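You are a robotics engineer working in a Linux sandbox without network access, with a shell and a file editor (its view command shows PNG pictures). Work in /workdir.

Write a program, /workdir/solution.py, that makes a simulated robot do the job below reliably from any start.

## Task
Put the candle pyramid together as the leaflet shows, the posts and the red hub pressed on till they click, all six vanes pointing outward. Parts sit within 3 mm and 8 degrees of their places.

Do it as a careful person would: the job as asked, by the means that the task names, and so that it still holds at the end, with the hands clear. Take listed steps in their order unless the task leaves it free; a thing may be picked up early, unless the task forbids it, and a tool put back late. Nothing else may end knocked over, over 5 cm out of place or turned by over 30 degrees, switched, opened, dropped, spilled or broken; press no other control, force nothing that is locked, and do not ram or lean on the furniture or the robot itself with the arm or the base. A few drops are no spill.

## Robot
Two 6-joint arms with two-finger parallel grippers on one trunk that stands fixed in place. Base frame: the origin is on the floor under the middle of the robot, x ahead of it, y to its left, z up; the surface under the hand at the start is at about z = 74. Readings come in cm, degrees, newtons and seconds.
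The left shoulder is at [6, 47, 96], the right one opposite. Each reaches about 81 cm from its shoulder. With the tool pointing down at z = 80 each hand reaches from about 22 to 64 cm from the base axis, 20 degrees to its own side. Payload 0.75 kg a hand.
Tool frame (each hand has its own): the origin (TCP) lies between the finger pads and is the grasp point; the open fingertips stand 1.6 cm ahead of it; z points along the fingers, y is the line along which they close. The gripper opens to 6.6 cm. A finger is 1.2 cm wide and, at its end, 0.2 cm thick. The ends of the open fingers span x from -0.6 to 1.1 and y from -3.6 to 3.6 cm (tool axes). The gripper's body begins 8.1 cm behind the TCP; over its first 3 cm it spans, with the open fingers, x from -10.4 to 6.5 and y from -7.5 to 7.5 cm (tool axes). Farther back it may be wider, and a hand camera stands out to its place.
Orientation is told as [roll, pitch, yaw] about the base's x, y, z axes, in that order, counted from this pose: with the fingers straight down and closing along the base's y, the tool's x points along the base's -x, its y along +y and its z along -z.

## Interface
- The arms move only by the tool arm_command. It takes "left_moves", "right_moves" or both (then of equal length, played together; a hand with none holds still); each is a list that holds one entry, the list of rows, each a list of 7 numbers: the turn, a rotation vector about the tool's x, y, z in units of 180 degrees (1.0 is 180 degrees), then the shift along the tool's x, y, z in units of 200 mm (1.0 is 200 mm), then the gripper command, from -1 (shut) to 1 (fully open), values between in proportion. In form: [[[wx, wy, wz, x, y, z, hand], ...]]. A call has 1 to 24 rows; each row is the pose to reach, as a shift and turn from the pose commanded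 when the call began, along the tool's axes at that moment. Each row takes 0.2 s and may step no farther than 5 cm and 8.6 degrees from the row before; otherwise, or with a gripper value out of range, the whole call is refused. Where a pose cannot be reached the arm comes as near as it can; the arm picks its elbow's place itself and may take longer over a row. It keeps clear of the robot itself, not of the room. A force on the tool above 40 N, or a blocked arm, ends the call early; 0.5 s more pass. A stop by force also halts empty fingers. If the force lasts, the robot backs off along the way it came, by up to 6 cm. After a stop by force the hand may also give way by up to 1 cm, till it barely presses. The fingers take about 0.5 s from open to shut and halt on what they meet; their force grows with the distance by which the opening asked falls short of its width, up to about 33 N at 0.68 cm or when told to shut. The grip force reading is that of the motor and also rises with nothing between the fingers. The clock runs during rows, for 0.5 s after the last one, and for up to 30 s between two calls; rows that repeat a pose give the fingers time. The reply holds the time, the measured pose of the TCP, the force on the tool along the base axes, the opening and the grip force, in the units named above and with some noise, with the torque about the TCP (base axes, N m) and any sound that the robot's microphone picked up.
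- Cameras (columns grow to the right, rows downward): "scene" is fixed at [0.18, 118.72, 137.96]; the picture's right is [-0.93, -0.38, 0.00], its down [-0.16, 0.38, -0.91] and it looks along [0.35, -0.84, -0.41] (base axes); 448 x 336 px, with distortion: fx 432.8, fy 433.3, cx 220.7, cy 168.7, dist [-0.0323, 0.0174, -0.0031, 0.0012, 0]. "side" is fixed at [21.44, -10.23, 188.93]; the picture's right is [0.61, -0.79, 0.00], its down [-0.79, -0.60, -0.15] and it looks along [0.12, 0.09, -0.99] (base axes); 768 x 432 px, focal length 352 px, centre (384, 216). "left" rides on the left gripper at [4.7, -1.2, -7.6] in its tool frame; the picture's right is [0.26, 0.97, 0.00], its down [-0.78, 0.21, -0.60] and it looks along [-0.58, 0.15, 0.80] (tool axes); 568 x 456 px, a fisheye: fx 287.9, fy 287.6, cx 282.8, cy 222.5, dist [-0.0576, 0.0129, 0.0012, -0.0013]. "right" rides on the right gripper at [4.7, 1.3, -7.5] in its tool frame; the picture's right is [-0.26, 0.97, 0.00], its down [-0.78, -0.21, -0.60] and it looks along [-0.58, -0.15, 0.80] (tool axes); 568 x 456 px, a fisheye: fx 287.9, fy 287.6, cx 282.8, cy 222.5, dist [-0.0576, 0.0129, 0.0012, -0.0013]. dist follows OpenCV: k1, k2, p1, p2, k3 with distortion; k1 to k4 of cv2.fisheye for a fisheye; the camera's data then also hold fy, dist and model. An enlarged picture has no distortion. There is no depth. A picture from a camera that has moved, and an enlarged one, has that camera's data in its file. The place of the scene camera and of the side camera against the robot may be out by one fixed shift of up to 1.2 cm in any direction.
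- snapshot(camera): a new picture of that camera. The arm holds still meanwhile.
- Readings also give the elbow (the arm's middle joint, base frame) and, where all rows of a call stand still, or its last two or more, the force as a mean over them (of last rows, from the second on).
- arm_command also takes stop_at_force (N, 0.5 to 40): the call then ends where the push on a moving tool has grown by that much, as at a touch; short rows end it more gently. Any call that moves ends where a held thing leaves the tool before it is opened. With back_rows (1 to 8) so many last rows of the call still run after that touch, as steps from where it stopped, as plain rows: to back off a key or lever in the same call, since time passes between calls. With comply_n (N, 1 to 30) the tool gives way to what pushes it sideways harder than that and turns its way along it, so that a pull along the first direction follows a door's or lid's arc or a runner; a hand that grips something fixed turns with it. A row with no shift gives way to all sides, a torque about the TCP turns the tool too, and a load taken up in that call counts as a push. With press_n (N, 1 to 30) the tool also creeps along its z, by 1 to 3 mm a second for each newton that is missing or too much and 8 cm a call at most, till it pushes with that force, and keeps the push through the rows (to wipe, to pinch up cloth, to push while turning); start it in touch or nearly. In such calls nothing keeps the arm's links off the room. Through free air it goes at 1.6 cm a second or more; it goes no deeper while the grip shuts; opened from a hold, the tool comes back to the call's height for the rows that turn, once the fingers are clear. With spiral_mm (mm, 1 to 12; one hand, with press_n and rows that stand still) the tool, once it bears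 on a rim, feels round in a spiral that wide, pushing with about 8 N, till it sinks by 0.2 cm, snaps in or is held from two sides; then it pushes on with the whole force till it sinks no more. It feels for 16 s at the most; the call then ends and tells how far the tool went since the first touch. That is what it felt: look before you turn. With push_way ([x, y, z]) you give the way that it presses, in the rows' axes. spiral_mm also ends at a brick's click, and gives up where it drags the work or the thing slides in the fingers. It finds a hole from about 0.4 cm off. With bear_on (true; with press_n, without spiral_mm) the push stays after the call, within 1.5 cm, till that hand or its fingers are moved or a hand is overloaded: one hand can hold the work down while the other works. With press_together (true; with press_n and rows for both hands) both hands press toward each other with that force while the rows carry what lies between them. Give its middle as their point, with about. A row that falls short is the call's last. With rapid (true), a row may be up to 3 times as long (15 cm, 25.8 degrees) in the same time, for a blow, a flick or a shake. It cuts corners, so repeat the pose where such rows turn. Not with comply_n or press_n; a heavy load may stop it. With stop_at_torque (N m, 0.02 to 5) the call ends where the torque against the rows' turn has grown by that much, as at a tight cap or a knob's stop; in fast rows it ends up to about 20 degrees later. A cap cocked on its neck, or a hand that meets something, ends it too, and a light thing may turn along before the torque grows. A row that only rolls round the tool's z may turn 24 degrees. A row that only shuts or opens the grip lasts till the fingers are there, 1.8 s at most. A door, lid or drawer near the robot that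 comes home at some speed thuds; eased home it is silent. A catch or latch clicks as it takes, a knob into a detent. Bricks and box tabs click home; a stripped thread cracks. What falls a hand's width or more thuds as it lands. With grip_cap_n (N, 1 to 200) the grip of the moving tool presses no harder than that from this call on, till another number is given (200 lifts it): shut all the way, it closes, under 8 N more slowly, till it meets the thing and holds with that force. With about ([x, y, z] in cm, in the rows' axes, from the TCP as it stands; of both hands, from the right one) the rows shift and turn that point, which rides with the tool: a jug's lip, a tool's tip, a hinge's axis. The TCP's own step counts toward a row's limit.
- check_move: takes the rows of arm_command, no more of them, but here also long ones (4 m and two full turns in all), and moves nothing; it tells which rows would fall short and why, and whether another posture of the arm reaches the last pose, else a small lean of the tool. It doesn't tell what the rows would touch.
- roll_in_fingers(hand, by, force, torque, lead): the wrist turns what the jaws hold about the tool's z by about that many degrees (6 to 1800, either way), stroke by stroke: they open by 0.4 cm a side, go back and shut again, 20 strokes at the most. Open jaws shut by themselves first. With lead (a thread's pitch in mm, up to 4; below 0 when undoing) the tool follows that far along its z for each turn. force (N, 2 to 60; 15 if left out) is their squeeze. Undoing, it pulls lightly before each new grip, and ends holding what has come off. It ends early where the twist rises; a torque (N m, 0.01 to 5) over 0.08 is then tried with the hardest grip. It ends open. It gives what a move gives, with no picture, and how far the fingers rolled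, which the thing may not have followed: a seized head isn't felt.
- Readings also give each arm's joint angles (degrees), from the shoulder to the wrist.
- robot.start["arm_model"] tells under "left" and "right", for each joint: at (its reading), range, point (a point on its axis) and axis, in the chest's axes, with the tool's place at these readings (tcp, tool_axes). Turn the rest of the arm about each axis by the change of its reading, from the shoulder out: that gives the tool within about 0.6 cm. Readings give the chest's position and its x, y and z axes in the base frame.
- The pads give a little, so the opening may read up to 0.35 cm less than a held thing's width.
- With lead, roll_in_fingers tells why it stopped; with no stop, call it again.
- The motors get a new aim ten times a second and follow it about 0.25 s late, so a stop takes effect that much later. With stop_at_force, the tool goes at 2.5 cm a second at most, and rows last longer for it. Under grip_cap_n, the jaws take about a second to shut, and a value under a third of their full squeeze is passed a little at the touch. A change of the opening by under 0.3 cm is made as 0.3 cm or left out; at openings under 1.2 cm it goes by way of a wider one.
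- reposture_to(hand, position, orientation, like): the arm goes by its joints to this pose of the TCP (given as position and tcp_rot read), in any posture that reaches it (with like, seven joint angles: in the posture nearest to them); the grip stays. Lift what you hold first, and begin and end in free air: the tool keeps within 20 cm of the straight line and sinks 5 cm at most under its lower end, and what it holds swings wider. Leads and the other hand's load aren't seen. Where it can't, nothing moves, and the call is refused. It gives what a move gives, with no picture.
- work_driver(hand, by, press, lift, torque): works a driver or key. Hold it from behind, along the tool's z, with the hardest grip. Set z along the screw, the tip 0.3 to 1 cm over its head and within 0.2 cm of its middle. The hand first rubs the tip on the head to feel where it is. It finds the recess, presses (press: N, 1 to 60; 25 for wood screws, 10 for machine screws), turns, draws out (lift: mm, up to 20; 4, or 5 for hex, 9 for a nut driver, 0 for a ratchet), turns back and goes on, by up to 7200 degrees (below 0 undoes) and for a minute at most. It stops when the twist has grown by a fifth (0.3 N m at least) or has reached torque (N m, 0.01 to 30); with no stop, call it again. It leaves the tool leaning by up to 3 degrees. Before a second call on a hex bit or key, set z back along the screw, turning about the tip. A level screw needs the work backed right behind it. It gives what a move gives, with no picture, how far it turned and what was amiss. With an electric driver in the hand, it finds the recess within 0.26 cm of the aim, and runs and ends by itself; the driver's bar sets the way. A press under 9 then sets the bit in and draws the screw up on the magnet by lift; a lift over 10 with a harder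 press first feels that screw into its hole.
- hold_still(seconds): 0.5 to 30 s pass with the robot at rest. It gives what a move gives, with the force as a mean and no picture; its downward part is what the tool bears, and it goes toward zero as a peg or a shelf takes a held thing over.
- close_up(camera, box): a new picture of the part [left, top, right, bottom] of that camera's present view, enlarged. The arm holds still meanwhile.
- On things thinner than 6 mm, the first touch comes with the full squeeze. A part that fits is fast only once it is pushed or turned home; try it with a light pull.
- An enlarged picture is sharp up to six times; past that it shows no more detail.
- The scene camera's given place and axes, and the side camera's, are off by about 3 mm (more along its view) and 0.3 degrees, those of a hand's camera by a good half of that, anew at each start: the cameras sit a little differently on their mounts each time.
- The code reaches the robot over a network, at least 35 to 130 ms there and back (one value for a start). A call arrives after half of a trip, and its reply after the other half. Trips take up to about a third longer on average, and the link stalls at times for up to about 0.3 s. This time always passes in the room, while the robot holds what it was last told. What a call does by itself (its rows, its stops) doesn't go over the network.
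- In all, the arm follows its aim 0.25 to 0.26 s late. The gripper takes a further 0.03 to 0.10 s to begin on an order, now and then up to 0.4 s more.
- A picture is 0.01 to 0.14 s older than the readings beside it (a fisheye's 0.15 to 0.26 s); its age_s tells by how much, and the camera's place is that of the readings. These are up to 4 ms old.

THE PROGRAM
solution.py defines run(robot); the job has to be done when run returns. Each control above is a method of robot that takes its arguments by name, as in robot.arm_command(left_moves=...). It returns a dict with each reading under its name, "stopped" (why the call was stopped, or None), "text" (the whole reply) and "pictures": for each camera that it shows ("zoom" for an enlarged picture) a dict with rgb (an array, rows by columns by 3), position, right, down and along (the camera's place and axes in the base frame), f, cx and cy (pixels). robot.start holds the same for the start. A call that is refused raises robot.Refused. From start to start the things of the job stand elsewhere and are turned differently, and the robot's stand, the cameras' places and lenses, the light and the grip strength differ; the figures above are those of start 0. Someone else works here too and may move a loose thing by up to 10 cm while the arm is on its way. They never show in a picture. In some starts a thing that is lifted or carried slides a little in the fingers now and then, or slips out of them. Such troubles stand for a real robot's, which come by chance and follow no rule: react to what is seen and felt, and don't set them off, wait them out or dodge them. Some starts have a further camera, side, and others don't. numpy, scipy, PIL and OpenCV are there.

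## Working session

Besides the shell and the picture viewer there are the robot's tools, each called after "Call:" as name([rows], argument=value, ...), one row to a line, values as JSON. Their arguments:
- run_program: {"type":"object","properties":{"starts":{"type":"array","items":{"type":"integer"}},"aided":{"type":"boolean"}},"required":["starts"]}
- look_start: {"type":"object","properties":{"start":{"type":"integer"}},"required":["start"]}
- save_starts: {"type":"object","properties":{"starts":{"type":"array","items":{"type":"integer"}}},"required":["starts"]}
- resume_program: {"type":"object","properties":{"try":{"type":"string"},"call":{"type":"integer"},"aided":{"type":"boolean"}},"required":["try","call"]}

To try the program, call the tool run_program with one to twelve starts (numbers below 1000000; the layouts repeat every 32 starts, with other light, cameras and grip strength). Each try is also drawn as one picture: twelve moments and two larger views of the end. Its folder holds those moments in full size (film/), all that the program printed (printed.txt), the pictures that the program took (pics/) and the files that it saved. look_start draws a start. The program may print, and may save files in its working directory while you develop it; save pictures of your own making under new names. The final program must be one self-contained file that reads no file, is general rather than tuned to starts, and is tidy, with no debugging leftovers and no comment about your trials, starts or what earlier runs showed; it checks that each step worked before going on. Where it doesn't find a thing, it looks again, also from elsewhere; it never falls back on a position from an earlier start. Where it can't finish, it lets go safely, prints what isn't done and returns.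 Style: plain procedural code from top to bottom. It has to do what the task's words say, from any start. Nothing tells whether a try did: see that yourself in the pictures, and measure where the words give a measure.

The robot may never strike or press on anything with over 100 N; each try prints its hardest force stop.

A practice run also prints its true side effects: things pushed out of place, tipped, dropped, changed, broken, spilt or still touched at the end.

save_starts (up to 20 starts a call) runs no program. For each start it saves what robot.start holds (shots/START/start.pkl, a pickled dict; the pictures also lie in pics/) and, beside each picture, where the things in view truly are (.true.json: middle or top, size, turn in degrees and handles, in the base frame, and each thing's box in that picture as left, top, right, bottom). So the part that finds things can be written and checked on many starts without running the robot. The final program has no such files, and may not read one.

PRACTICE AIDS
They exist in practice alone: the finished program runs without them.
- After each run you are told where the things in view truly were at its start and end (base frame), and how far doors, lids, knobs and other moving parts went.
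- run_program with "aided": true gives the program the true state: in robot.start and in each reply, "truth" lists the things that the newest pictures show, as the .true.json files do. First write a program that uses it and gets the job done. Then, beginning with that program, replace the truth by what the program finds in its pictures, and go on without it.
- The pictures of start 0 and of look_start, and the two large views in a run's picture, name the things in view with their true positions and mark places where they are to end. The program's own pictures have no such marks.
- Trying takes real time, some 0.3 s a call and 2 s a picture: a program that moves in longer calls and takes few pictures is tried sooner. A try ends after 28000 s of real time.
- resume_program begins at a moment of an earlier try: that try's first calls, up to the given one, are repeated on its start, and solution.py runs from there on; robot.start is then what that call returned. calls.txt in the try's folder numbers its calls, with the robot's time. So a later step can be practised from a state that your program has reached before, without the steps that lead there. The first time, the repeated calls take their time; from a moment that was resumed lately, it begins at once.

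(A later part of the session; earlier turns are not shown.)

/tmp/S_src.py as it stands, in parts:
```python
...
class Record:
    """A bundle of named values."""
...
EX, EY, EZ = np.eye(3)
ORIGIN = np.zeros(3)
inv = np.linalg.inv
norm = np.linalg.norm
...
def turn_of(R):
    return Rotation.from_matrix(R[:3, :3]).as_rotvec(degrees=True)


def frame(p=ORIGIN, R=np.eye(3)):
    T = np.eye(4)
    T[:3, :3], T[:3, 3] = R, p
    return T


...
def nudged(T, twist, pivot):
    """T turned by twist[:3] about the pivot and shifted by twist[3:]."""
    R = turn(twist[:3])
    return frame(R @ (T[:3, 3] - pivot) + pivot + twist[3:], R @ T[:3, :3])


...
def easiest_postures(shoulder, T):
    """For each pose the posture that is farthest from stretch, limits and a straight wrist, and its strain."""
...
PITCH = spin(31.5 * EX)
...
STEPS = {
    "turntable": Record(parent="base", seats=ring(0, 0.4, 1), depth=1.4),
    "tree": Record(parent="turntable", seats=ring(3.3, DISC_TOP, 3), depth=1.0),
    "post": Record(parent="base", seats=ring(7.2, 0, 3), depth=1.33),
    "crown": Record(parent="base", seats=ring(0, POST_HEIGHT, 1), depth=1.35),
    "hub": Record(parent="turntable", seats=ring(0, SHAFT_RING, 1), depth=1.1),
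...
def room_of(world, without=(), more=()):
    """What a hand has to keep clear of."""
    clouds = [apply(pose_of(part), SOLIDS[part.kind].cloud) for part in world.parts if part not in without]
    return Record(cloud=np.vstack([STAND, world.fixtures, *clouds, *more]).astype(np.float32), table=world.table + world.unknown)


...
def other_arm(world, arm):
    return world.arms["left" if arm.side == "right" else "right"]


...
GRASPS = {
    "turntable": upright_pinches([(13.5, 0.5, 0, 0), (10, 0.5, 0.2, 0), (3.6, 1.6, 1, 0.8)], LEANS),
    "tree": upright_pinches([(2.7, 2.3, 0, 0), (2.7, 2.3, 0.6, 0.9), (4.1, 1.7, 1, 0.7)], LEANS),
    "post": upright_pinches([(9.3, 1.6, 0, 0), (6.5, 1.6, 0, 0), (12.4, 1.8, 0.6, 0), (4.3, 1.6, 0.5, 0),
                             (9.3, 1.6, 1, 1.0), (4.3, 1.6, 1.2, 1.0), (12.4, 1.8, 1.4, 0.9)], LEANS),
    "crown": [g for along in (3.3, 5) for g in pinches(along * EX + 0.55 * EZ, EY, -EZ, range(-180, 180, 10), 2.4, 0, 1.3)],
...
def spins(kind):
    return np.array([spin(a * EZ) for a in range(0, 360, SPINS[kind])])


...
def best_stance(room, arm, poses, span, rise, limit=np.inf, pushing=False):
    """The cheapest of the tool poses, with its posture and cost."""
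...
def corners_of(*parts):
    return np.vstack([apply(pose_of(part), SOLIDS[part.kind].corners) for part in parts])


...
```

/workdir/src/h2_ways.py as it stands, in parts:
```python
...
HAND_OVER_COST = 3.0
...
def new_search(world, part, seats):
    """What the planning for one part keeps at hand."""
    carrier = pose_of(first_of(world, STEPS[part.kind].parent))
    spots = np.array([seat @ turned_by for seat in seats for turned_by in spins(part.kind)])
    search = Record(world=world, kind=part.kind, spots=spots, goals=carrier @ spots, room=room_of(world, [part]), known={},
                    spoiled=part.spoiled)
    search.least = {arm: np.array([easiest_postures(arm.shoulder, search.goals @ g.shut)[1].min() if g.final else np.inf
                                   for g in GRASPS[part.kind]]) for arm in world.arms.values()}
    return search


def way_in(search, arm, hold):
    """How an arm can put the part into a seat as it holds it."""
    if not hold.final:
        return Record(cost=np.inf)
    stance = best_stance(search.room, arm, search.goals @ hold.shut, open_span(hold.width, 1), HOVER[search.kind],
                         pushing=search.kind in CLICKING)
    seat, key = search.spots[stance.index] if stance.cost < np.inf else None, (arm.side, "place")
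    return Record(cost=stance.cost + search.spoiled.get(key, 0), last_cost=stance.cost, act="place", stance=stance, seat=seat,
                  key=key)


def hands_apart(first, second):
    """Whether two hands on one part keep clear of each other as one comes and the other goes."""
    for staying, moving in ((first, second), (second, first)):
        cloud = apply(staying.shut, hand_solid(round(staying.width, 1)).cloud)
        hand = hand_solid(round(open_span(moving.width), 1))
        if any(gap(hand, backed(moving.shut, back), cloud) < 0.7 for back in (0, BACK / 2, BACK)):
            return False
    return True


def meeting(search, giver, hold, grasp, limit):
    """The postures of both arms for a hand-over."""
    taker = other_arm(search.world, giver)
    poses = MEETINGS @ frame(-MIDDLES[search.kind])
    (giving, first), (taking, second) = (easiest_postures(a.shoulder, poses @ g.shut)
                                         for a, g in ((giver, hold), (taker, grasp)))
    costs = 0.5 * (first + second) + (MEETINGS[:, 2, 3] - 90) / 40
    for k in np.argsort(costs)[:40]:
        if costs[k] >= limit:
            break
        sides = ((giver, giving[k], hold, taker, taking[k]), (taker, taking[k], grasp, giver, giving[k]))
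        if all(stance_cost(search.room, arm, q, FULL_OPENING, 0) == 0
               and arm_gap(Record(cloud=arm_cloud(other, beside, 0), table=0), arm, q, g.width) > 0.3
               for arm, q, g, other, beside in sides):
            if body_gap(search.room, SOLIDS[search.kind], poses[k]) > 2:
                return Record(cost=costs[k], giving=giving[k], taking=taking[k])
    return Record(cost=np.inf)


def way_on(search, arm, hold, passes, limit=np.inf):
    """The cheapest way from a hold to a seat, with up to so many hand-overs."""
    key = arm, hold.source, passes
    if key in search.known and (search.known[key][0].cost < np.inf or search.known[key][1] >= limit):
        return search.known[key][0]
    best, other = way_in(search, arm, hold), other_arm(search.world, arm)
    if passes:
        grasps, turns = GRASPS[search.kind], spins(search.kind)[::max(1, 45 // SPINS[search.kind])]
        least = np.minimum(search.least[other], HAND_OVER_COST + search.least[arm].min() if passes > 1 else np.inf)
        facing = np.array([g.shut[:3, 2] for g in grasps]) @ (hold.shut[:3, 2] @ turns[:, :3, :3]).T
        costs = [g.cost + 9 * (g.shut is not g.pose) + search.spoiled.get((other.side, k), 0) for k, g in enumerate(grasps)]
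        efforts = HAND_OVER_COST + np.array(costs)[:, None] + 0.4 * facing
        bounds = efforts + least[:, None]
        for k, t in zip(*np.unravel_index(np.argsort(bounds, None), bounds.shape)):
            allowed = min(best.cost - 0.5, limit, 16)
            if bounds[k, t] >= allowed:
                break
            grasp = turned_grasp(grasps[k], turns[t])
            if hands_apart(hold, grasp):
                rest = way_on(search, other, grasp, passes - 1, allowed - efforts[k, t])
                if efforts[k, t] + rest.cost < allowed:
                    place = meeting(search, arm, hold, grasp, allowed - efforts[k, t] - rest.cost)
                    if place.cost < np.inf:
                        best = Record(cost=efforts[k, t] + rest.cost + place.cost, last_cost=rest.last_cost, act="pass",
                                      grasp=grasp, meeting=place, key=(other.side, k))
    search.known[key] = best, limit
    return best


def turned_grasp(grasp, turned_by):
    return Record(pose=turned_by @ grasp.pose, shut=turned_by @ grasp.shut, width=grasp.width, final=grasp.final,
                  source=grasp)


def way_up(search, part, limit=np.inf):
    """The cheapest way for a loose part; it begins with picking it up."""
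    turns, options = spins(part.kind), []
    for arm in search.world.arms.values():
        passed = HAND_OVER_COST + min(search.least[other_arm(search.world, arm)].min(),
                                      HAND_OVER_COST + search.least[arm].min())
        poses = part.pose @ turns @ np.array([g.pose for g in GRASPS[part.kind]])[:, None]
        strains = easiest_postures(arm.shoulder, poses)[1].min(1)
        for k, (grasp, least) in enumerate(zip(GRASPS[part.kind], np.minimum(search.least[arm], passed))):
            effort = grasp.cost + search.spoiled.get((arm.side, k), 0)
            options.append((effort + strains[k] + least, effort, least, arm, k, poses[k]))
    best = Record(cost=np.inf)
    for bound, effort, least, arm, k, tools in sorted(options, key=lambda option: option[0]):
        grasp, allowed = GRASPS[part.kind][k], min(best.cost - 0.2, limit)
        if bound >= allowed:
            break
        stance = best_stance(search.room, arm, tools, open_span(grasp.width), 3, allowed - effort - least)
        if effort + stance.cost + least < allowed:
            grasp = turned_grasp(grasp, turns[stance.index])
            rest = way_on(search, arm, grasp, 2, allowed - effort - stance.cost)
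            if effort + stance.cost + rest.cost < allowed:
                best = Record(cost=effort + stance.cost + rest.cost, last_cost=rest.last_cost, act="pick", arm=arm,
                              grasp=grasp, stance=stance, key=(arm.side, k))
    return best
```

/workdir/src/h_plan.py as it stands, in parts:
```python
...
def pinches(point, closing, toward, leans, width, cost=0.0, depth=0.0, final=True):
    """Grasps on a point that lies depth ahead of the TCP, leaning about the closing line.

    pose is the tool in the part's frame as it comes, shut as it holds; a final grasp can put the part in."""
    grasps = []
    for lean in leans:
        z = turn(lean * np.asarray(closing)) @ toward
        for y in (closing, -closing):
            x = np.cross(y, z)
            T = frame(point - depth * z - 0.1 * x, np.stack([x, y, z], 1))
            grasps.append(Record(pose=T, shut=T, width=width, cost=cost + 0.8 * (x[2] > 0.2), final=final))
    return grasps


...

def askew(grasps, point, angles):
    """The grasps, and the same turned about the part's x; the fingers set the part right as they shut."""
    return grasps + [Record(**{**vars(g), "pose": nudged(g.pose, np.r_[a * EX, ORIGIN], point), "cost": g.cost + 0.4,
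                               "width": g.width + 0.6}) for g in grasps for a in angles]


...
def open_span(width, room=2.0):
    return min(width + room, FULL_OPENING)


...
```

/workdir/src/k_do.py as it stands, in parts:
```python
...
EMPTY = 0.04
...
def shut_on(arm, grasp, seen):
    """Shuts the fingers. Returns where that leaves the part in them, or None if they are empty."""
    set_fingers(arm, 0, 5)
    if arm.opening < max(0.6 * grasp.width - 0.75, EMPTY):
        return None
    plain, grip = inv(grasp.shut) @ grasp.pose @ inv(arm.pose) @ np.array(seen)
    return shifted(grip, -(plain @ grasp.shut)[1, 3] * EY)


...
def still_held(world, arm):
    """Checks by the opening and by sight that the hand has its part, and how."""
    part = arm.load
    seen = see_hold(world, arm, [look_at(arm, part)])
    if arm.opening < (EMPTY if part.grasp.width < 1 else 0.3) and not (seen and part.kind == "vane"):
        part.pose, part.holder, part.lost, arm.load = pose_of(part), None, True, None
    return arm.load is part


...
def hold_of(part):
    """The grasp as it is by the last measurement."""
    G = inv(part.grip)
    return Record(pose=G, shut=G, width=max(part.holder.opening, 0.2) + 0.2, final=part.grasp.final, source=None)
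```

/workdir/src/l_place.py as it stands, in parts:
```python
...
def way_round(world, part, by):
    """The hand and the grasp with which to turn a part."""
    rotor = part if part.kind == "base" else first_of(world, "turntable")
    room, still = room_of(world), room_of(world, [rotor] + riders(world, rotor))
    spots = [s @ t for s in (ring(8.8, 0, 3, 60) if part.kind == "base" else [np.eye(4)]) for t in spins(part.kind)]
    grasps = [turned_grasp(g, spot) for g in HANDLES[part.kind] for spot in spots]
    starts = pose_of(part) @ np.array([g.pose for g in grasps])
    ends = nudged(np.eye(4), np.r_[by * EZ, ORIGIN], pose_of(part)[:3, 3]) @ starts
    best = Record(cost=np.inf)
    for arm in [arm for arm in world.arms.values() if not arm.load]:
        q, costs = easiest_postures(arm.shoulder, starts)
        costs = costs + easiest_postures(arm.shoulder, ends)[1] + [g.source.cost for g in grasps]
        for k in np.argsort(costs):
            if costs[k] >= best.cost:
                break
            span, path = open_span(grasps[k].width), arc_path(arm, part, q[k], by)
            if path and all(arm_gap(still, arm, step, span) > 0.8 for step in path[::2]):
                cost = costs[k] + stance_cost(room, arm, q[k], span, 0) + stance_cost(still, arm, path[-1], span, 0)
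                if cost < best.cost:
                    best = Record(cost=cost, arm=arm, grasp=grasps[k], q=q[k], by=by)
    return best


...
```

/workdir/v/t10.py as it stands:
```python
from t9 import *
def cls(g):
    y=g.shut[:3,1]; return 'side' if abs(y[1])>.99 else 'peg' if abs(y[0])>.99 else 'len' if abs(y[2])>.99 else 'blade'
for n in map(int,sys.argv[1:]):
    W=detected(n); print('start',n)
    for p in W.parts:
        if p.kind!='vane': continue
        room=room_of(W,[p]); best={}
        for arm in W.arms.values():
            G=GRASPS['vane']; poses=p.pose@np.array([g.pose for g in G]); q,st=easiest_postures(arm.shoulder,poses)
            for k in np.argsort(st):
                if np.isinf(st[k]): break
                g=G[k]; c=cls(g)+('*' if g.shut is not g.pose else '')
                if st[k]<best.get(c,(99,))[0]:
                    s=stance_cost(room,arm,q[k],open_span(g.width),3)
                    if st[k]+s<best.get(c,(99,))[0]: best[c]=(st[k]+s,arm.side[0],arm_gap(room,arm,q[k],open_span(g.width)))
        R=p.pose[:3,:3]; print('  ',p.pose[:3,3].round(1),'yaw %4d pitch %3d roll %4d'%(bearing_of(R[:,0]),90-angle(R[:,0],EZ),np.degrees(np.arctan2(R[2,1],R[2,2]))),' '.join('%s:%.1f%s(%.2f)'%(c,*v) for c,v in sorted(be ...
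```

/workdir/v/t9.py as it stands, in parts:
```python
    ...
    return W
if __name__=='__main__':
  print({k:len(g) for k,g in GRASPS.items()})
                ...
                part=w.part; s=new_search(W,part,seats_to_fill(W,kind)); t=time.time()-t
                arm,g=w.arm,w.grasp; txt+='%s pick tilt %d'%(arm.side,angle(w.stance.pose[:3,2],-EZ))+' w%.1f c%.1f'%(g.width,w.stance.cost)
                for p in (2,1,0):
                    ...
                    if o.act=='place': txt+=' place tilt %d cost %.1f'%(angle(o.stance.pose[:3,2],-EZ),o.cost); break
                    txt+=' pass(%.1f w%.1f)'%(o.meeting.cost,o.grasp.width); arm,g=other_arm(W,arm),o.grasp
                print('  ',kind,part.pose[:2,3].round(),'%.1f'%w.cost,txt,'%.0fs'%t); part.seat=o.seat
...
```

```bash
cd /workdir && python3 - <<'E'
p='/workdir/src/h_plan.py'; s=open(p).read()
s=s.replace('''            grasps.append(Record(pose=T, shut=T, width=width, cost=cost + 0.8 * (x[2] > 0.2), final=final))
''','''            grasps.append(Record(pose=T, shut=T, width=width, cost=cost + 0.8 * (x[2] > 0.2), final=final))
            grasps[-1].plain = grasps[-1]
''')
a=s.index('def askew'); b=s.index('LEANS =')
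s=s[:a]+'''def askew(grasps, point, angles, axis=EX):
    """The grasps, and the same turned about an axis of the part; the fingers set the part right as they shut."""
    return grasps + [Record(**{**vars(g), "pose": nudged(g.pose, np.r_[a * axis, ORIGIN], point),
                               "cost": g.cost + 0.2 + (a / 35) ** 2, "width": g.width + abs(a) / 35})
                     for g in grasps for a in angles]


def vane_pinches():
    """On the head's sides, for putting it in; on the peg, the head's length or the blade, for picking it up."""
    head, peg, middle = 1.05 * EZ, -0.55 * EZ, 0.38 * EZ
    sideways = [*range(30, 151, 15), *range(-150, -29, 15)]
    grasps = askew(pinches(head, EY, -EZ, range(-60, 61, 15), 1.2, 0, 0.8), head, (-25, -13, 13, 25))
    grasps += askew(pinches(peg, EX, EZ, range(-135, 136, 15), 0.66, 1.0, 1.3, False), peg, (-30, -15, 15, 30), EZ)
    grasps += askew(pinches(middle, EZ, EX, sideways, 3.2, 1.5, 1.3, False), middle, (-14, 14))
    across, normal = PITCH[:3, 1], PITCH[:3, 2]
    for along, out in ((4.8, 0.4), (6.8, 1.0)):
        for sign in (1, -1):
            point = along * EX + 1.18 * EZ - sign * out * across
            grasps += askew(pinches(point, normal, sign * across, sign * np.arange(-60, 81, 20), 0.25, 0.3, 0.6, False),
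                            point, (-45, -33, -18, 18, 33, 45))
    for along, width in ((4.5, 3.1), (7.3, 4.2)):
        grasps += pinches(along * EX + 1.18 * EZ, across, normal, np.add(sideways, 90), width, 2.0, 1.1, False)
    return grasps


'''+s[b:]
open(p,'w').write(s)
p='/workdir/src/h2_ways.py'; s=open(p).read()
s=s.replace("key = arm, hold.source, passes","key = arm, hold.plain, passes")
s=s.replace('''    return Record(pose=turned_by @ grasp.pose, shut=turned_by @ grasp.shut, width=grasp.width, final=grasp.final,
                  source=grasp)''','''    return Record(**{**vars(grasp), "pose": turned_by @ grasp.pose, "shut": turned_by @ grasp.shut})''')
s=s.replace("g.cost + 9 * (g.shut is not g.pose) + search.spoiled.get((other.side, k), 0) for k, g in enumerate(grasps)]","g.cost + search.spoiled.get((other.side, k), 0) if g.plain is g else np.inf for k, g in enumerate(grasps)]")
s=s.replace("if g.final else np.inf\n","if g.final else np.inf\n")
s=s.replace("    search.least = {","    search.room.table = min(world.table, corners_of(part)[:, 2].min()) - 0.1\n    search.least = {")
s=s.replace("open_span(hold.width, 1)","open_span(hold.plain.width, 1)").replace("round(staying.width, 1)","round(staying.plain.width, 1)").replace("open_span(moving.width)","open_span(moving.plain.width)").replace("arm, q, g.width) > 0.3","arm, q, g.plain.width) > 0.3")
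open(p,'w').write(s)
p='/workdir/src/k_do.py'; s=open(p).read()
s=s.replace('''    return Record(pose=G, shut=G, width=max(part.holder.opening, 0.2) + 0.2, final=part.grasp.final, source=None)''','''    hold = Record(pose=G, shut=G, width=max(part.holder.opening, 0.2) + 0.2, final=part.grasp.final)
    hold.plain = hold
    return hold''')
s=s.replace("max(0.6 * grasp.width - 0.75, EMPTY)","max(0.6 * grasp.plain.width - 0.75, EMPTY)").replace("part.grasp.width < 1","part.grasp.plain.width < 1")
open(p,'w').write(s)
p='/workdir/src/l_place.py'; s=open(p).read()
s=s.replace("g.source.cost","g.cost")
open(p,'w').write(s)
p='/workdir/v/t10.py'; s=open(p).read()
s=s.replace("else 'blade'","else 'blade' if abs(y[2])>.7 else 'edge'").replace("room=room_of(W,[p]); best={}","room=new_search(W,p,STEPS['vane'].seats[:1]).room; best={}").replace("st[k]+s","st[k]+s+g.cost").replace("if st[k]<best","if st[k]+g.cost<best").replace("g.shut is not g.pose","g.plain is not g")
open(p,'w').write(s)
E
grep -n "source" src/*.py; (./py v/t10.py 4 5 6 7 > /tmp/o2.txt 2>&1 &) ; time ./py v/t10.py 0 1 2 3; sleep 5; cat /tmp/o2.txt
```

```text
start 0
   [ 48.4 -17.4  74.6] yaw  153 pitch   5 roll  -77 
   [ 48.7 -36.5  74.6] yaw  -92 pitch   4 roll  -73 blade*:1.2r(0.57) len*:2.1r(0.45) peg:3.6r(0.07)
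   [ 50.  -25.4  75.2] yaw -108 pitch  -3 roll  -33 edge:2.1r(0.96) peg*:3.0r(0.10) side*:1.6r(0.30)
   [ 62.2 -24.7  74.6] yaw  -34 pitch   4 roll  -74 blade:1.1r(0.60) blade*:1.8r(0.58) peg:3.6r(0.06)
   [ 34.8 -42.4  74.6] yaw  -56 pitch   4 roll  -74 blade:0.7r(0.68) blade*:0.9r(0.51) len*:2.1r(0.43)
   [ 69.2 -34.7  74.6] yaw  -93 pitch   6 roll  -73 blade:2.1r(0.16) blade*:1.0r(0.81)
start 1
   [ 43.3 -23.6  75.2] yaw   80 pitch  -3 roll  -31 edge:2.5r(0.29) side:0.4r(0.52) side*:0.4r(0.82)
   [ 51.7 -19.   75.8] yaw  -89 pitch  -1 roll    1 blade*:2.1r(1.27) edge:2.8r(0.85) side:0.5r(0.31) side*:1.6r(0.07)
   [ 39.7 -38.   75.2] yaw   36 pitch  -1 roll  -32 blade*:3.4r(0.10) edge:2.0r(0.66) peg*:3.6r(0.05) side:1.0r(0.34) side*:0.7r(1.12)
   [ 64.7 -18.3  74.6] yaw -105 pitch   4 roll  -75 blade*:1.2r(0.66)
   [32.   2.3 74.5] yaw   99 pitch   4 roll  -74 blade:1.9l(0.15) blade*:0.9l(0.56) len*:2.1l(0.45) peg:3.6l(0.05)
   [ 73.3 -31.3  74.6] yaw   -5 pitch   4 roll  -73 
start 2
   [ 57.  -29.9  76.1] yaw -151 pitch  -6 roll  147 edge:3.1r(0.09) peg:1.2r(1.83) peg*:1.6r(2.02)
   [ 53.7 -26.2  75.2] yaw    8 pitch  -1 roll  -31 edge:2.1r(1.23)
   [ 39.7 -38.7  74.6] yaw  -80 pitch   4 roll  -74 blade*:1.5r(0.69)
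   [ 29.8 -18.2  74.6] yaw   36 pitch   4 roll  -74 blade:0.5r(0.56) blade*:0.9r(0.52) len*:2.1r(0.44) peg:3.3r(0.05)
   [ 36.8 -52.   74.6] yaw  166 pitch   4 roll  -74 blade:2.8r(0.07) blade*:1.5r(0.44) len*:2.1r(0.45)
   [ 70.9 -32.1  74.7] yaw -102 pitch   8 roll  -72 blade:2.2r(0.04) blade*:1.0r(1.04)
start 3
   [ 66.5 -37.1  74.6] yaw  132 pitch   4 roll  -75 blade*:3.0r(0.49) len*:3.9r(0.27)
   [ 51.9 -39.5  75.2] yaw -115 pitch  -2 roll  -33 edge:2.1r(0.69) side*:0.9r(0.48)
   [ 33.7 -26.6  74.7] yaw  -97 pitch   8 roll  -89 blade:0.6r(0.99) blade*:0.9r(1.14) len:1.9r(0.37) peg:1.7r(0.24) peg*:4.6r(0.10)
   [ 57.  -43.7  75.8] yaw  -90 pitch  -1 roll    0 blade*:2.8r(1.69) edge:3.0r(0.53) side:0.7r(0.27)
   [ 51.8 -51.6  74.6] yaw -146 pitch   4 roll  -74 blade:2.8r(0.14) blade*:1.1r(0.45) len*:2.5r(0.26) peg:3.3r(0.06)
   [ 70.7 -50.2  74.4] yaw  159 pitch   8 roll  -87 blade*:1.5r(0.98) len:4.5r(0.10)
start 4
   [ 54.4 -44.5  75.3] yaw  103 pitch  -1 roll  -33 side:1.3r(0.34) side*:0.8r(1.10)
   [ 46.8 -24.1  75.9] yaw  -89 pitch  -1 roll    0 blade*:1.5r(0.75) edge:2.3r(0.85) side:0.6r(0.28)
   [ 52.4 -27.6  75.3] yaw   66 pitch  -3 roll  -32 edge:2.0r(1.02) side*:1.4r(0.23)
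   [ 39.9 -38.6  75.9] yaw  -89 pitch  -1 roll    0 blade*:0.9r(0.83) edge:2.9r(0.45) side:0.7r(0.27) side*:1.9r(0.08)
   [ 35.5 -32.5  74.7] yaw   90 pitch   4 roll  -74 blade*:2.1r(0.27) len*:2.2r(0.41) peg:3.0r(0.07)
   [ 54.5 -50.5  74.8] yaw  171 pitch   4 roll  -75 blade*:0.8r(0.71) len*:1.9r(0.56) peg:2.4r(0.09)
start 5
   [ 64.  -24.9  74.6] yaw  145 pitch   4 roll  -75 blade*:2.8r(1.02)
   [ 44.6 -14.3  75.8] yaw  -90 pitch  -1 roll    0 blade*:1.6r(1.35) edge:2.4r(1.10) side:0.5r(0.33) side*:1.6r(0.09)
   [ 51.6 -14.3  75.9] yaw  -90 pitch  -2 roll    0 blade*:2.6r(0.56) side:0.6r(0.36) side*:1.8r(0.03)
   [ 48.  -34.1  74.6] yaw  138 pitch   4 roll  -74 len*:2.1r(0.46) peg:3.1r(0.06)
   [ 58.6 -28.9  75.9] yaw  -90 pitch  -2 roll    1 blade*:4.6r(1.71) edge:2.6r(0.79) side:0.5r(0.38) side*:1.5r(0.12)
   [ 69.9 -38.9  74.7] yaw  -10 pitch   4 roll  -74 blade*:5.0r(0.69) len*:3.1r(0.28)
start 6
   [ 34.6 -38.8  74.6] yaw -107 pitch   4 roll  -75 blade*:2.8r(0.26) peg:4.1r(0.04)
   [ 39.9 -24.7  75.9] yaw  -90 pitch  -1 roll    0 blade*:0.9r(0.71) edge:2.9r(0.68) side:0.6r(0.29) side*:1.5r(0.12)
   [ 61.1 -48.7  74.8] yaw   56 pitch   3 roll  -73 blade*:2.5r(0.91) len*:2.2r(0.47)
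   [ 46.9 -24.7  75.9] yaw  -90 pitch  -1 roll    0 blade*:1.5r(1.45) side:0.7r(0.26)
   [ 60.  -33.3  74.6] yaw   12 pitch   4 roll  -74 blade*:1.6r(0.66) len*:2.1r(0.43) peg:3.4r(0.05)
   [ 52.3 -51.1  74.6] yaw  124 pitch   8 roll  -88 blade:0.4r(1.01) blade*:0.8r(1.11) len:2.0r(0.30) peg:2.2r(0.18) peg*:3.2r(0.05)
start 7
   [ 39.2 -38.   74.7] yaw -116 pitch   4 roll  -74 blade*:2.3r(0.50) len*:2.4r(0.31) peg:3.5r(0.05)
   [ 44.  -19.1  75.9] yaw  -89 pitch  -1 roll    0 blade*:1.2r(0.73) edge:3.0r(0.97) side:0.5r(0.33) side*:1.7r(0.08)
   [ 51.  -19.   75.9] yaw  -89 pitch  -1 roll    0 blade*:2.1r(1.23) side:0.5r(0.34)
   [ 58. -19.  76.] yaw  -89 pitch  -2 roll    0 blade*:5.2r(1.68) side:1.4r(0.21) side*:1.5r(0.12)
   [ 65.  -35.8  74.8] yaw  165 pitch   8 roll  -89 blade*:2.8r(0.24) len:2.1r(0.29)
   [ 28.9 -37.3  74.7] yaw  -98 pitch   8 roll  -89 blade*:1.7r(0.59) peg:1.7r(0.26)
real	0m10.196s
user	0m9.753s
sys	0m0.286s
```

```bash
cd /workdir && python3 - <<'E'
p='/workdir/src/h2_ways.py'; s=open(p).read()
a=s.index('def way_up')
s=s[:a]+'''def way_up(search, part, limit=np.inf):
    """The cheapest way for a loose part; it begins with picking it up.

    Where room is short, a grasp may be taken a little higher or with a narrower opening."""
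    turns, grasps, options = spins(part.kind), GRASPS[part.kind], []
    poses = part.pose @ turns @ np.array([g.pose for g in grasps])[:, None]
    for arm in search.world.arms.values():
        passed = HAND_OVER_COST + min(search.least[other_arm(search.world, arm)].min(),
                                      HAND_OVER_COST + search.least[arm].min())
        strains = easiest_postures(arm.shoulder, poses)[1].min(1)
        for k, least in enumerate(np.minimum(search.least[arm], passed)):
            for higher, narrower in ((0, 0), (0, 0.9), (0.3, 0), (0.3, 0.9), (0.6, 0.5))[:2 + 3 * (poses[k, 0, 2, 3] < search.room.table + 4)]:
                effort = grasps[k].cost + search.spoiled.get((arm.side, k), 0) + 3 * higher + 1.5 * narrower
                options.append((effort + strains[k] + least, effort, least, arm, k, higher, narrower))
    best = Record(cost=np.inf)
    for bound, effort, least, arm, k, higher, narrower in sorted(options, key=lambda option: option[0]):
        allowed, width = min(best.cost - 0.2, limit), grasps[k].width - narrower
        if bound >= allowed:
            break
        stance = best_stance(search.room, arm, frame(higher * EZ) @ poses[k], open_span(width), 3, allowed - effort - least)
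        if effort + stance.cost + least < allowed:
            grasp = turned_grasp(grasps[k], turns[stance.index])
            grasp.width, rest = width, way_on(search, arm, grasp, 2, allowed - effort - stance.cost)
            if effort + stance.cost + rest.cost < allowed:
                best = Record(cost=effort + stance.cost + rest.cost, last_cost=rest.last_cost, act="pick", arm=arm,
                              grasp=grasp, stance=stance, key=(arm.side, k), higher=higher)
    return best
'''
s=s.replace("search.room.table = min(world.table, corners_of(part)[:, 2].min()) - 0.1","search.room.table = min(world.table, corners_of(part)[:, 2].min()) - 0.05")
open(p,'w').write(s)
p='/workdir/v/t9.py'; s=open(p).read()
s=s.replace("' w%.1f c%.1f'%(g.width,w.stance.cost)","' %s w%.1f h%.1f c%.1f'%(cls(g) if kind=='vane' else '',g.width,w.higher,w.stance.cost)").replace("if __name__","""def cls(g):
    y=g.shut[:3,1]; return ('side' if abs(y[1])>.99 else 'peg' if abs(y[0])>.99 else 'len' if abs(y[2])>.99 else 'blade' if abs(y[2])>.7 else 'edge')+'%d'%norm(turn_of(inv(g.pose)@g.shut))
if __name__""").replace("' pass(%.1f w%.1f)'%(o.meeting.cost,o.grasp.width)","' pass(%.1f %s)'%(o.meeting.cost,cls(o.grasp) if kind=='vane' else '')")
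open(p,'w').write(s)
E
(./py v/t9.py 1 3 > /tmp/o2.txt 2>&1 &) ; time ./py v/t9.py 0 2; sleep 45; cat /tmp/o2.txt
```

```text
{'turntable': 43, 'tree': 84, 'post': 155, 'crown': 112, 'hub': 28, 'vane': 782, 'candle': 84}
start 0 [46.34  4.34] turn 0 1.5 1.5
   turntable [55. 23.] 0.0 left pick tilt 15  w0.5 h0.0 c0.0 place tilt 14 cost 0.0 0s
   tree [40. 28.] 0.9 left pick tilt 54  w2.3 h0.0 c0.6 place tilt 54 cost 0.4 2s
   tree [41. 41.] 1.1 left pick tilt 45  w2.3 h0.0 c0.6 place tilt 45 cost 0.6 1s
   tree [29. 32.] 1.8 (4.6) swing 60 left pick tilt 34  w2.3 h0.0 c0.6 place tilt 34 cost 0.6 12s
   post [36. 42.] 3.4 left pick tilt 24  w1.8 h0.0 c0.1 place tilt 25 cost 1.9 9s
   post [36. 36.] 0.0 left pick tilt 0  w1.6 h0.0 c0.0 place tilt 0 cost 0.0 0s
   post [36. 31.] 1.6 left pick tilt 15  w1.6 h0.0 c0.0 place tilt 14 cost 1.6 1s
   crown [53. 41.] 0.4 left pick tilt 0  w2.4 h0.0 c0.4 place tilt 0 cost 0.1 0s
   hub [ 28. -15.] 2.4 left pick tilt 25  w2.2 h0.0 c1.7 place tilt 25 cost 0.8 0s
   vane [ 35. -42.] 4.4 right pick tilt 47 blade0 w0.2 h0.0 c0.4 pass(0.2 side0) place tilt 14 cost 0.7 4s
   vane [ 49. -37.] 5.0 right pick tilt 47 blade0 w0.2 h0.0 c0.2 pass(0.1 side0) place tilt 29 cost 1.6 5s
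   vane [ 50. -25.] 5.3 right pick tilt 34 side25 w1.9 h0.3 c1.5 place tilt 29 cost 1.4 4s
   vane [ 62. -25.] 5.2 right pick tilt 47 blade0 w0.2 h0.0 c0.9 pass(0.1 side0) place tilt 29 cost 1.1 2s
   vane [ 69. -35.] 5.3 (11.5) swing 60 right pick tilt 31 blade18 w0.8 h0.0 c0.3 pass(0.3 side0) place tilt 29 cost 1.1 17s
   vane [ 48. -17.] 10.4 (inf) swing 120 right pick tilt 5 blade45 w1.0 h0.6 c1.3 pass(0.4 side0) place tilt 29 cost 1.2 22s
   candle [ 34. -37.] 1.1 right pick tilt 74  w1.4 h0.0 c0.7 place tilt 75 cost 0.4 1s
   candle [ 34. -32.] 1.4 right pick tilt 64  w1.4 h0.0 c0.4 place tilt 65 cost 1.0 1s
   candle [ 34. -26.] 6.9 right pick tilt 55  w1.4 h0.0 c0.1 pass(0.1 ) place tilt 65 cost 2.0 8s
start 2 [52.86 -7.94] turn -15 10.8 11.1
   turntable [55. 14.] 0.3 left pick tilt 85  w0.5 h0.0 c0.2 place tilt 85 cost 0.1 0s
   tree [30.  7.] 0.9 right pick tilt 65  w2.3 h0.0 c0.2 place tilt 64 cost 0.2 1s
   tree [30. 20.] 2.8 right pick tilt 45  w2.3 h0.0 c2.4 place tilt 45 cost 0.4 1s
   tree [43. 24.] 3.3 left pick tilt 54  w1.7 h0.0 c0.6 place tilt 54 cost 1.7 1s
   post [36. 21.] 5.0 right pick tilt 84  w1.8 h0.0 c1.1 place tilt 85 cost 3.3 24s
   post [36. 32.] 1.3 left pick tilt 34  w1.6 h0.0 c0.5 place tilt 35 cost 0.8 1s
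   post [36. 26.] 4.3 left pick tilt 54  w1.8 h0.0 c0.1 place tilt 54 cost 3.6 3s
   crown [65. 30.] 2.2 left pick tilt 39  w2.4 h0.3 c1.3 place tilt 39 cost 0.0 0s
   hub [ 36. -27.] 1.1 right pick tilt 24  w2.2 h0.0 c0.4 place tilt 25 cost 0.7 0s
   vane [ 57. -30.] 8.4 right pick tilt 13 peg0 w0.7 h0.0 c0.2 pass(0.1 blade0) pass(0.1 side0) place tilt 29 cost 1.0 12s
   vane [ 40. -39.] 7.9 (10.2) swing -30 right pick tilt 37 blade33 w1.2 h0.0 c0.2 pass(0.0 side0) place tilt 45 cost 2.4 63s
   vane [ 30. -18.] 9.8 right pick tilt 4 len14 w3.6 h0.0 c0.3 pass(0.2 blade0) pass(0.1 side0) place tilt 14 cost 0.9 9s
   vane [ 71. -32.] 7.7 (11.2) swing 60 right pick tilt 42 blade18 w0.8 h0.0 c0.6 pass(0.0 side0) place tilt 45 cost 2.5 40s
   vane [ 37. -52.] 9.7 (inf) swing -120 right pick tilt 4 len14 w3.6 h0.0 c0.3 pass(0.2 blade0) pass(0.1 side0) place tilt 14 cost 0.9 65s
   vane [ 54. -26.] 11.1 right pick tilt 13 edge0 w4.2 h0.0 c0.1 pass(0.3 peg0) pass(0.2 side0) place tilt 44 cost 1.3 7s
   candle [ 34. -47.] 0.9 right pick tilt 65  w1.4 h0.0 c0.8 place tilt 65 cost 0.0 3s
   candle [ 34. -42.] 1.5 right pick tilt 74  w1.4 h0.0 c0.8 place tilt 75 cost 0.1 1s
   candle [ 34. -36.] 8.1 right pick tilt 54  w1.4 h0.0 c1.9 pass(0.1 ) place tilt 55 cost 1.4 12s
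{'turntable': 43, 'tree': 84, 'post': 155, 'crown': 112, 'hub': 28, 'vane': 782, 'candle': 84}
start 1 [46.58 -2.03] turn 0 1.6 1.6
   turntable [57. 18.] 0.0 left pick tilt 76  w0.5 h0.0 c0.0 place tilt 95 cost 0.0 0s
   tree [26. 15.] 1.0 left pick tilt 44  w2.3 h0.0 c0.6 place tilt 44 cost 0.4 2s
   tree [31. 15.] 1.2 right pick tilt 35  w2.3 h0.0 c0.3 place tilt 34 cost 0.3 2s
   tree [29. 24.] 1.0 (inf) swing 90 left pick tilt 45  w2.3 h0.0 c0.6 place tilt 45 cost 0.4 14s
   post [35. 37.] 3.6 left pick tilt 75  w1.6 h0.0 c0.2 place tilt 75 cost 3.4 7s
   post [35. 26.] 2.5 left pick tilt 35  w1.8 h0.0 c0.4 place tilt 34 cost 1.5 3s
   post [35. 31.] 0.5 left pick tilt 15  w1.6 h0.0 c0.0 place tilt 14 cost 0.5 0s
   crown [55. 36.] 0.8 left pick tilt 9  w2.4 h0.0 c0.6 place tilt 9 cost 0.2 0s
   hub [ 31. -21.] 1.1 right pick tilt 24  w2.2 h0.0 c0.4 place tilt 25 cost 0.7 0s
   vane [ 52. -19.] 1.6 right pick tilt 16 side0 w1.2 h0.0 c0.8 place tilt 14 cost 0.8 0s
   vane [ 43. -24.] 2.8 right pick tilt 27 side25 w1.9 h0.0 c0.7 place tilt 29 cost 1.4 2s
   vane [ 40. -38.] 2.6 right pick tilt 44 side0 w1.2 h0.0 c1.1 place tilt 29 cost 1.5 2s
   vane [ 65. -18.] 5.6 right pick tilt 31 blade18 w0.8 h0.0 c0.4 pass(0.3 side0) place tilt 29 cost 1.2 1s
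   vane [32.  2.] 6.7 left pick tilt 32 blade18 w0.8 h0.0 c0.6 pass(0.3 side0) place tilt 29 cost 2.2 3s
   vane [ 73. -31.] 13.5 (inf) swing -90 right pick tilt 49 len14 w3.6 h0.3 c3.2 pass(0.2 blade0) pass(0.2 side0) place tilt 14 cost 1.0 5s
   candle [ 33. -42.] 1.1 right pick tilt 65  w1.4 h0.0 c0.7 place tilt 65 cost 0.4 5s
   candle [ 33. -37.] 1.4 right pick tilt 65  w1.4 h0.0 c0.7 place tilt 65 cost 0.7 4s
   candle [ 33. -31.] 6.7 right pick tilt 45  w1.4 h0.0 c0.0 pass(0.1 ) place tilt 65 cost 1.9 11s
start 3 [ 55.05 -11.19] turn 0 10.2 10.2
   turntable [60.  8.] 2.1 left pick tilt 84  w0.5 h0.0 c0.2 place tilt 85 cost 1.9 0s
   tree [ 40. -12.] 0.7 right pick tilt 65  w2.3 h0.0 c0.4 place tilt 65 cost 0.2 1s
   tree [50.  4.] 1.4 right pick tilt 34  w2.3 h0.0 c0.4 place tilt 35 cost 0.4 0s
   tree [35. 20.] 3.2 (inf) swing 90 left pick tilt 55  w2.3 h0.0 c0.2 place tilt 54 cost 2.4 20s
   post [41. 16.] 3.7 left pick tilt 85  w1.8 h0.0 c0.4 place tilt 85 cost 2.7 3s
   post [41. 27.] 4.2 left pick tilt 65  w1.6 h0.0 c0.0 pass(0.0 ) place tilt 25 cost 0.7 7s
   post [41. 21.] 2.5 left pick tilt 75  w1.6 h0.0 c0.0 place tilt 75 cost 2.5 1s
   crown [58. 25.] 3.9 left pick tilt 9  w2.4 h0.0 c0.5 pass(0.1 ) place tilt 100 cost 0.8 0s
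   hub [ 42. -32.] 1.2 right pick tilt 24  w2.2 h0.0 c0.4 place tilt 25 cost 0.8 0s
   vane [ 57. -44.] 1.9 right pick tilt 16 side0 w1.2 h0.0 c1.1 place tilt 14 cost 0.8 3s
   vane [ 52. -39.] 3.1 right pick tilt 28 side25 w1.9 h0.0 c0.7 place tilt 29 cost 1.7 5s
   vane [ 34. -27.] 10.3 right pick tilt 42 blade0 w0.2 h0.0 c0.7 pass(0.3 peg0) pass(0.2 side0) place tilt 45 cost 1.2 14s
   vane [ 71. -50.] 11.8 right pick tilt 34 blade18 w0.8 h0.0 c0.7 pass(0.3 peg0) pass(0.2 side0) place tilt 45 cost 2.2 31s
   vane [ 52. -52.] 10.5 (inf) swing -60 right pick tilt 19 len14 w3.6 h0.0 c0.6 pass(0.3 blade0) pass(0.1 side0) place tilt 29 cost 1.2 61s
   vane [ 66. -37.] 12.1 (inf) swing -150 right pick tilt 25 len14 w3.6 h0.0 c2.3 pass(0.3 blade0) pass(0.2 side0) place tilt 14 cost 0.8 16s
   candle [ 39. -41.] 0.8 right pick tilt 65  w1.4 h0.0 c0.5 place tilt 65 cost 0.3 3s
   candle [ 38. -47.] 1.7 right pick tilt 65  w1.4 h0.0 c0.4 place tilt 65 cost 1.3 2s
   candle NO WAY 16.7s
real	5m37.705s
user	5m35.727s
sys	0m0.325s
```

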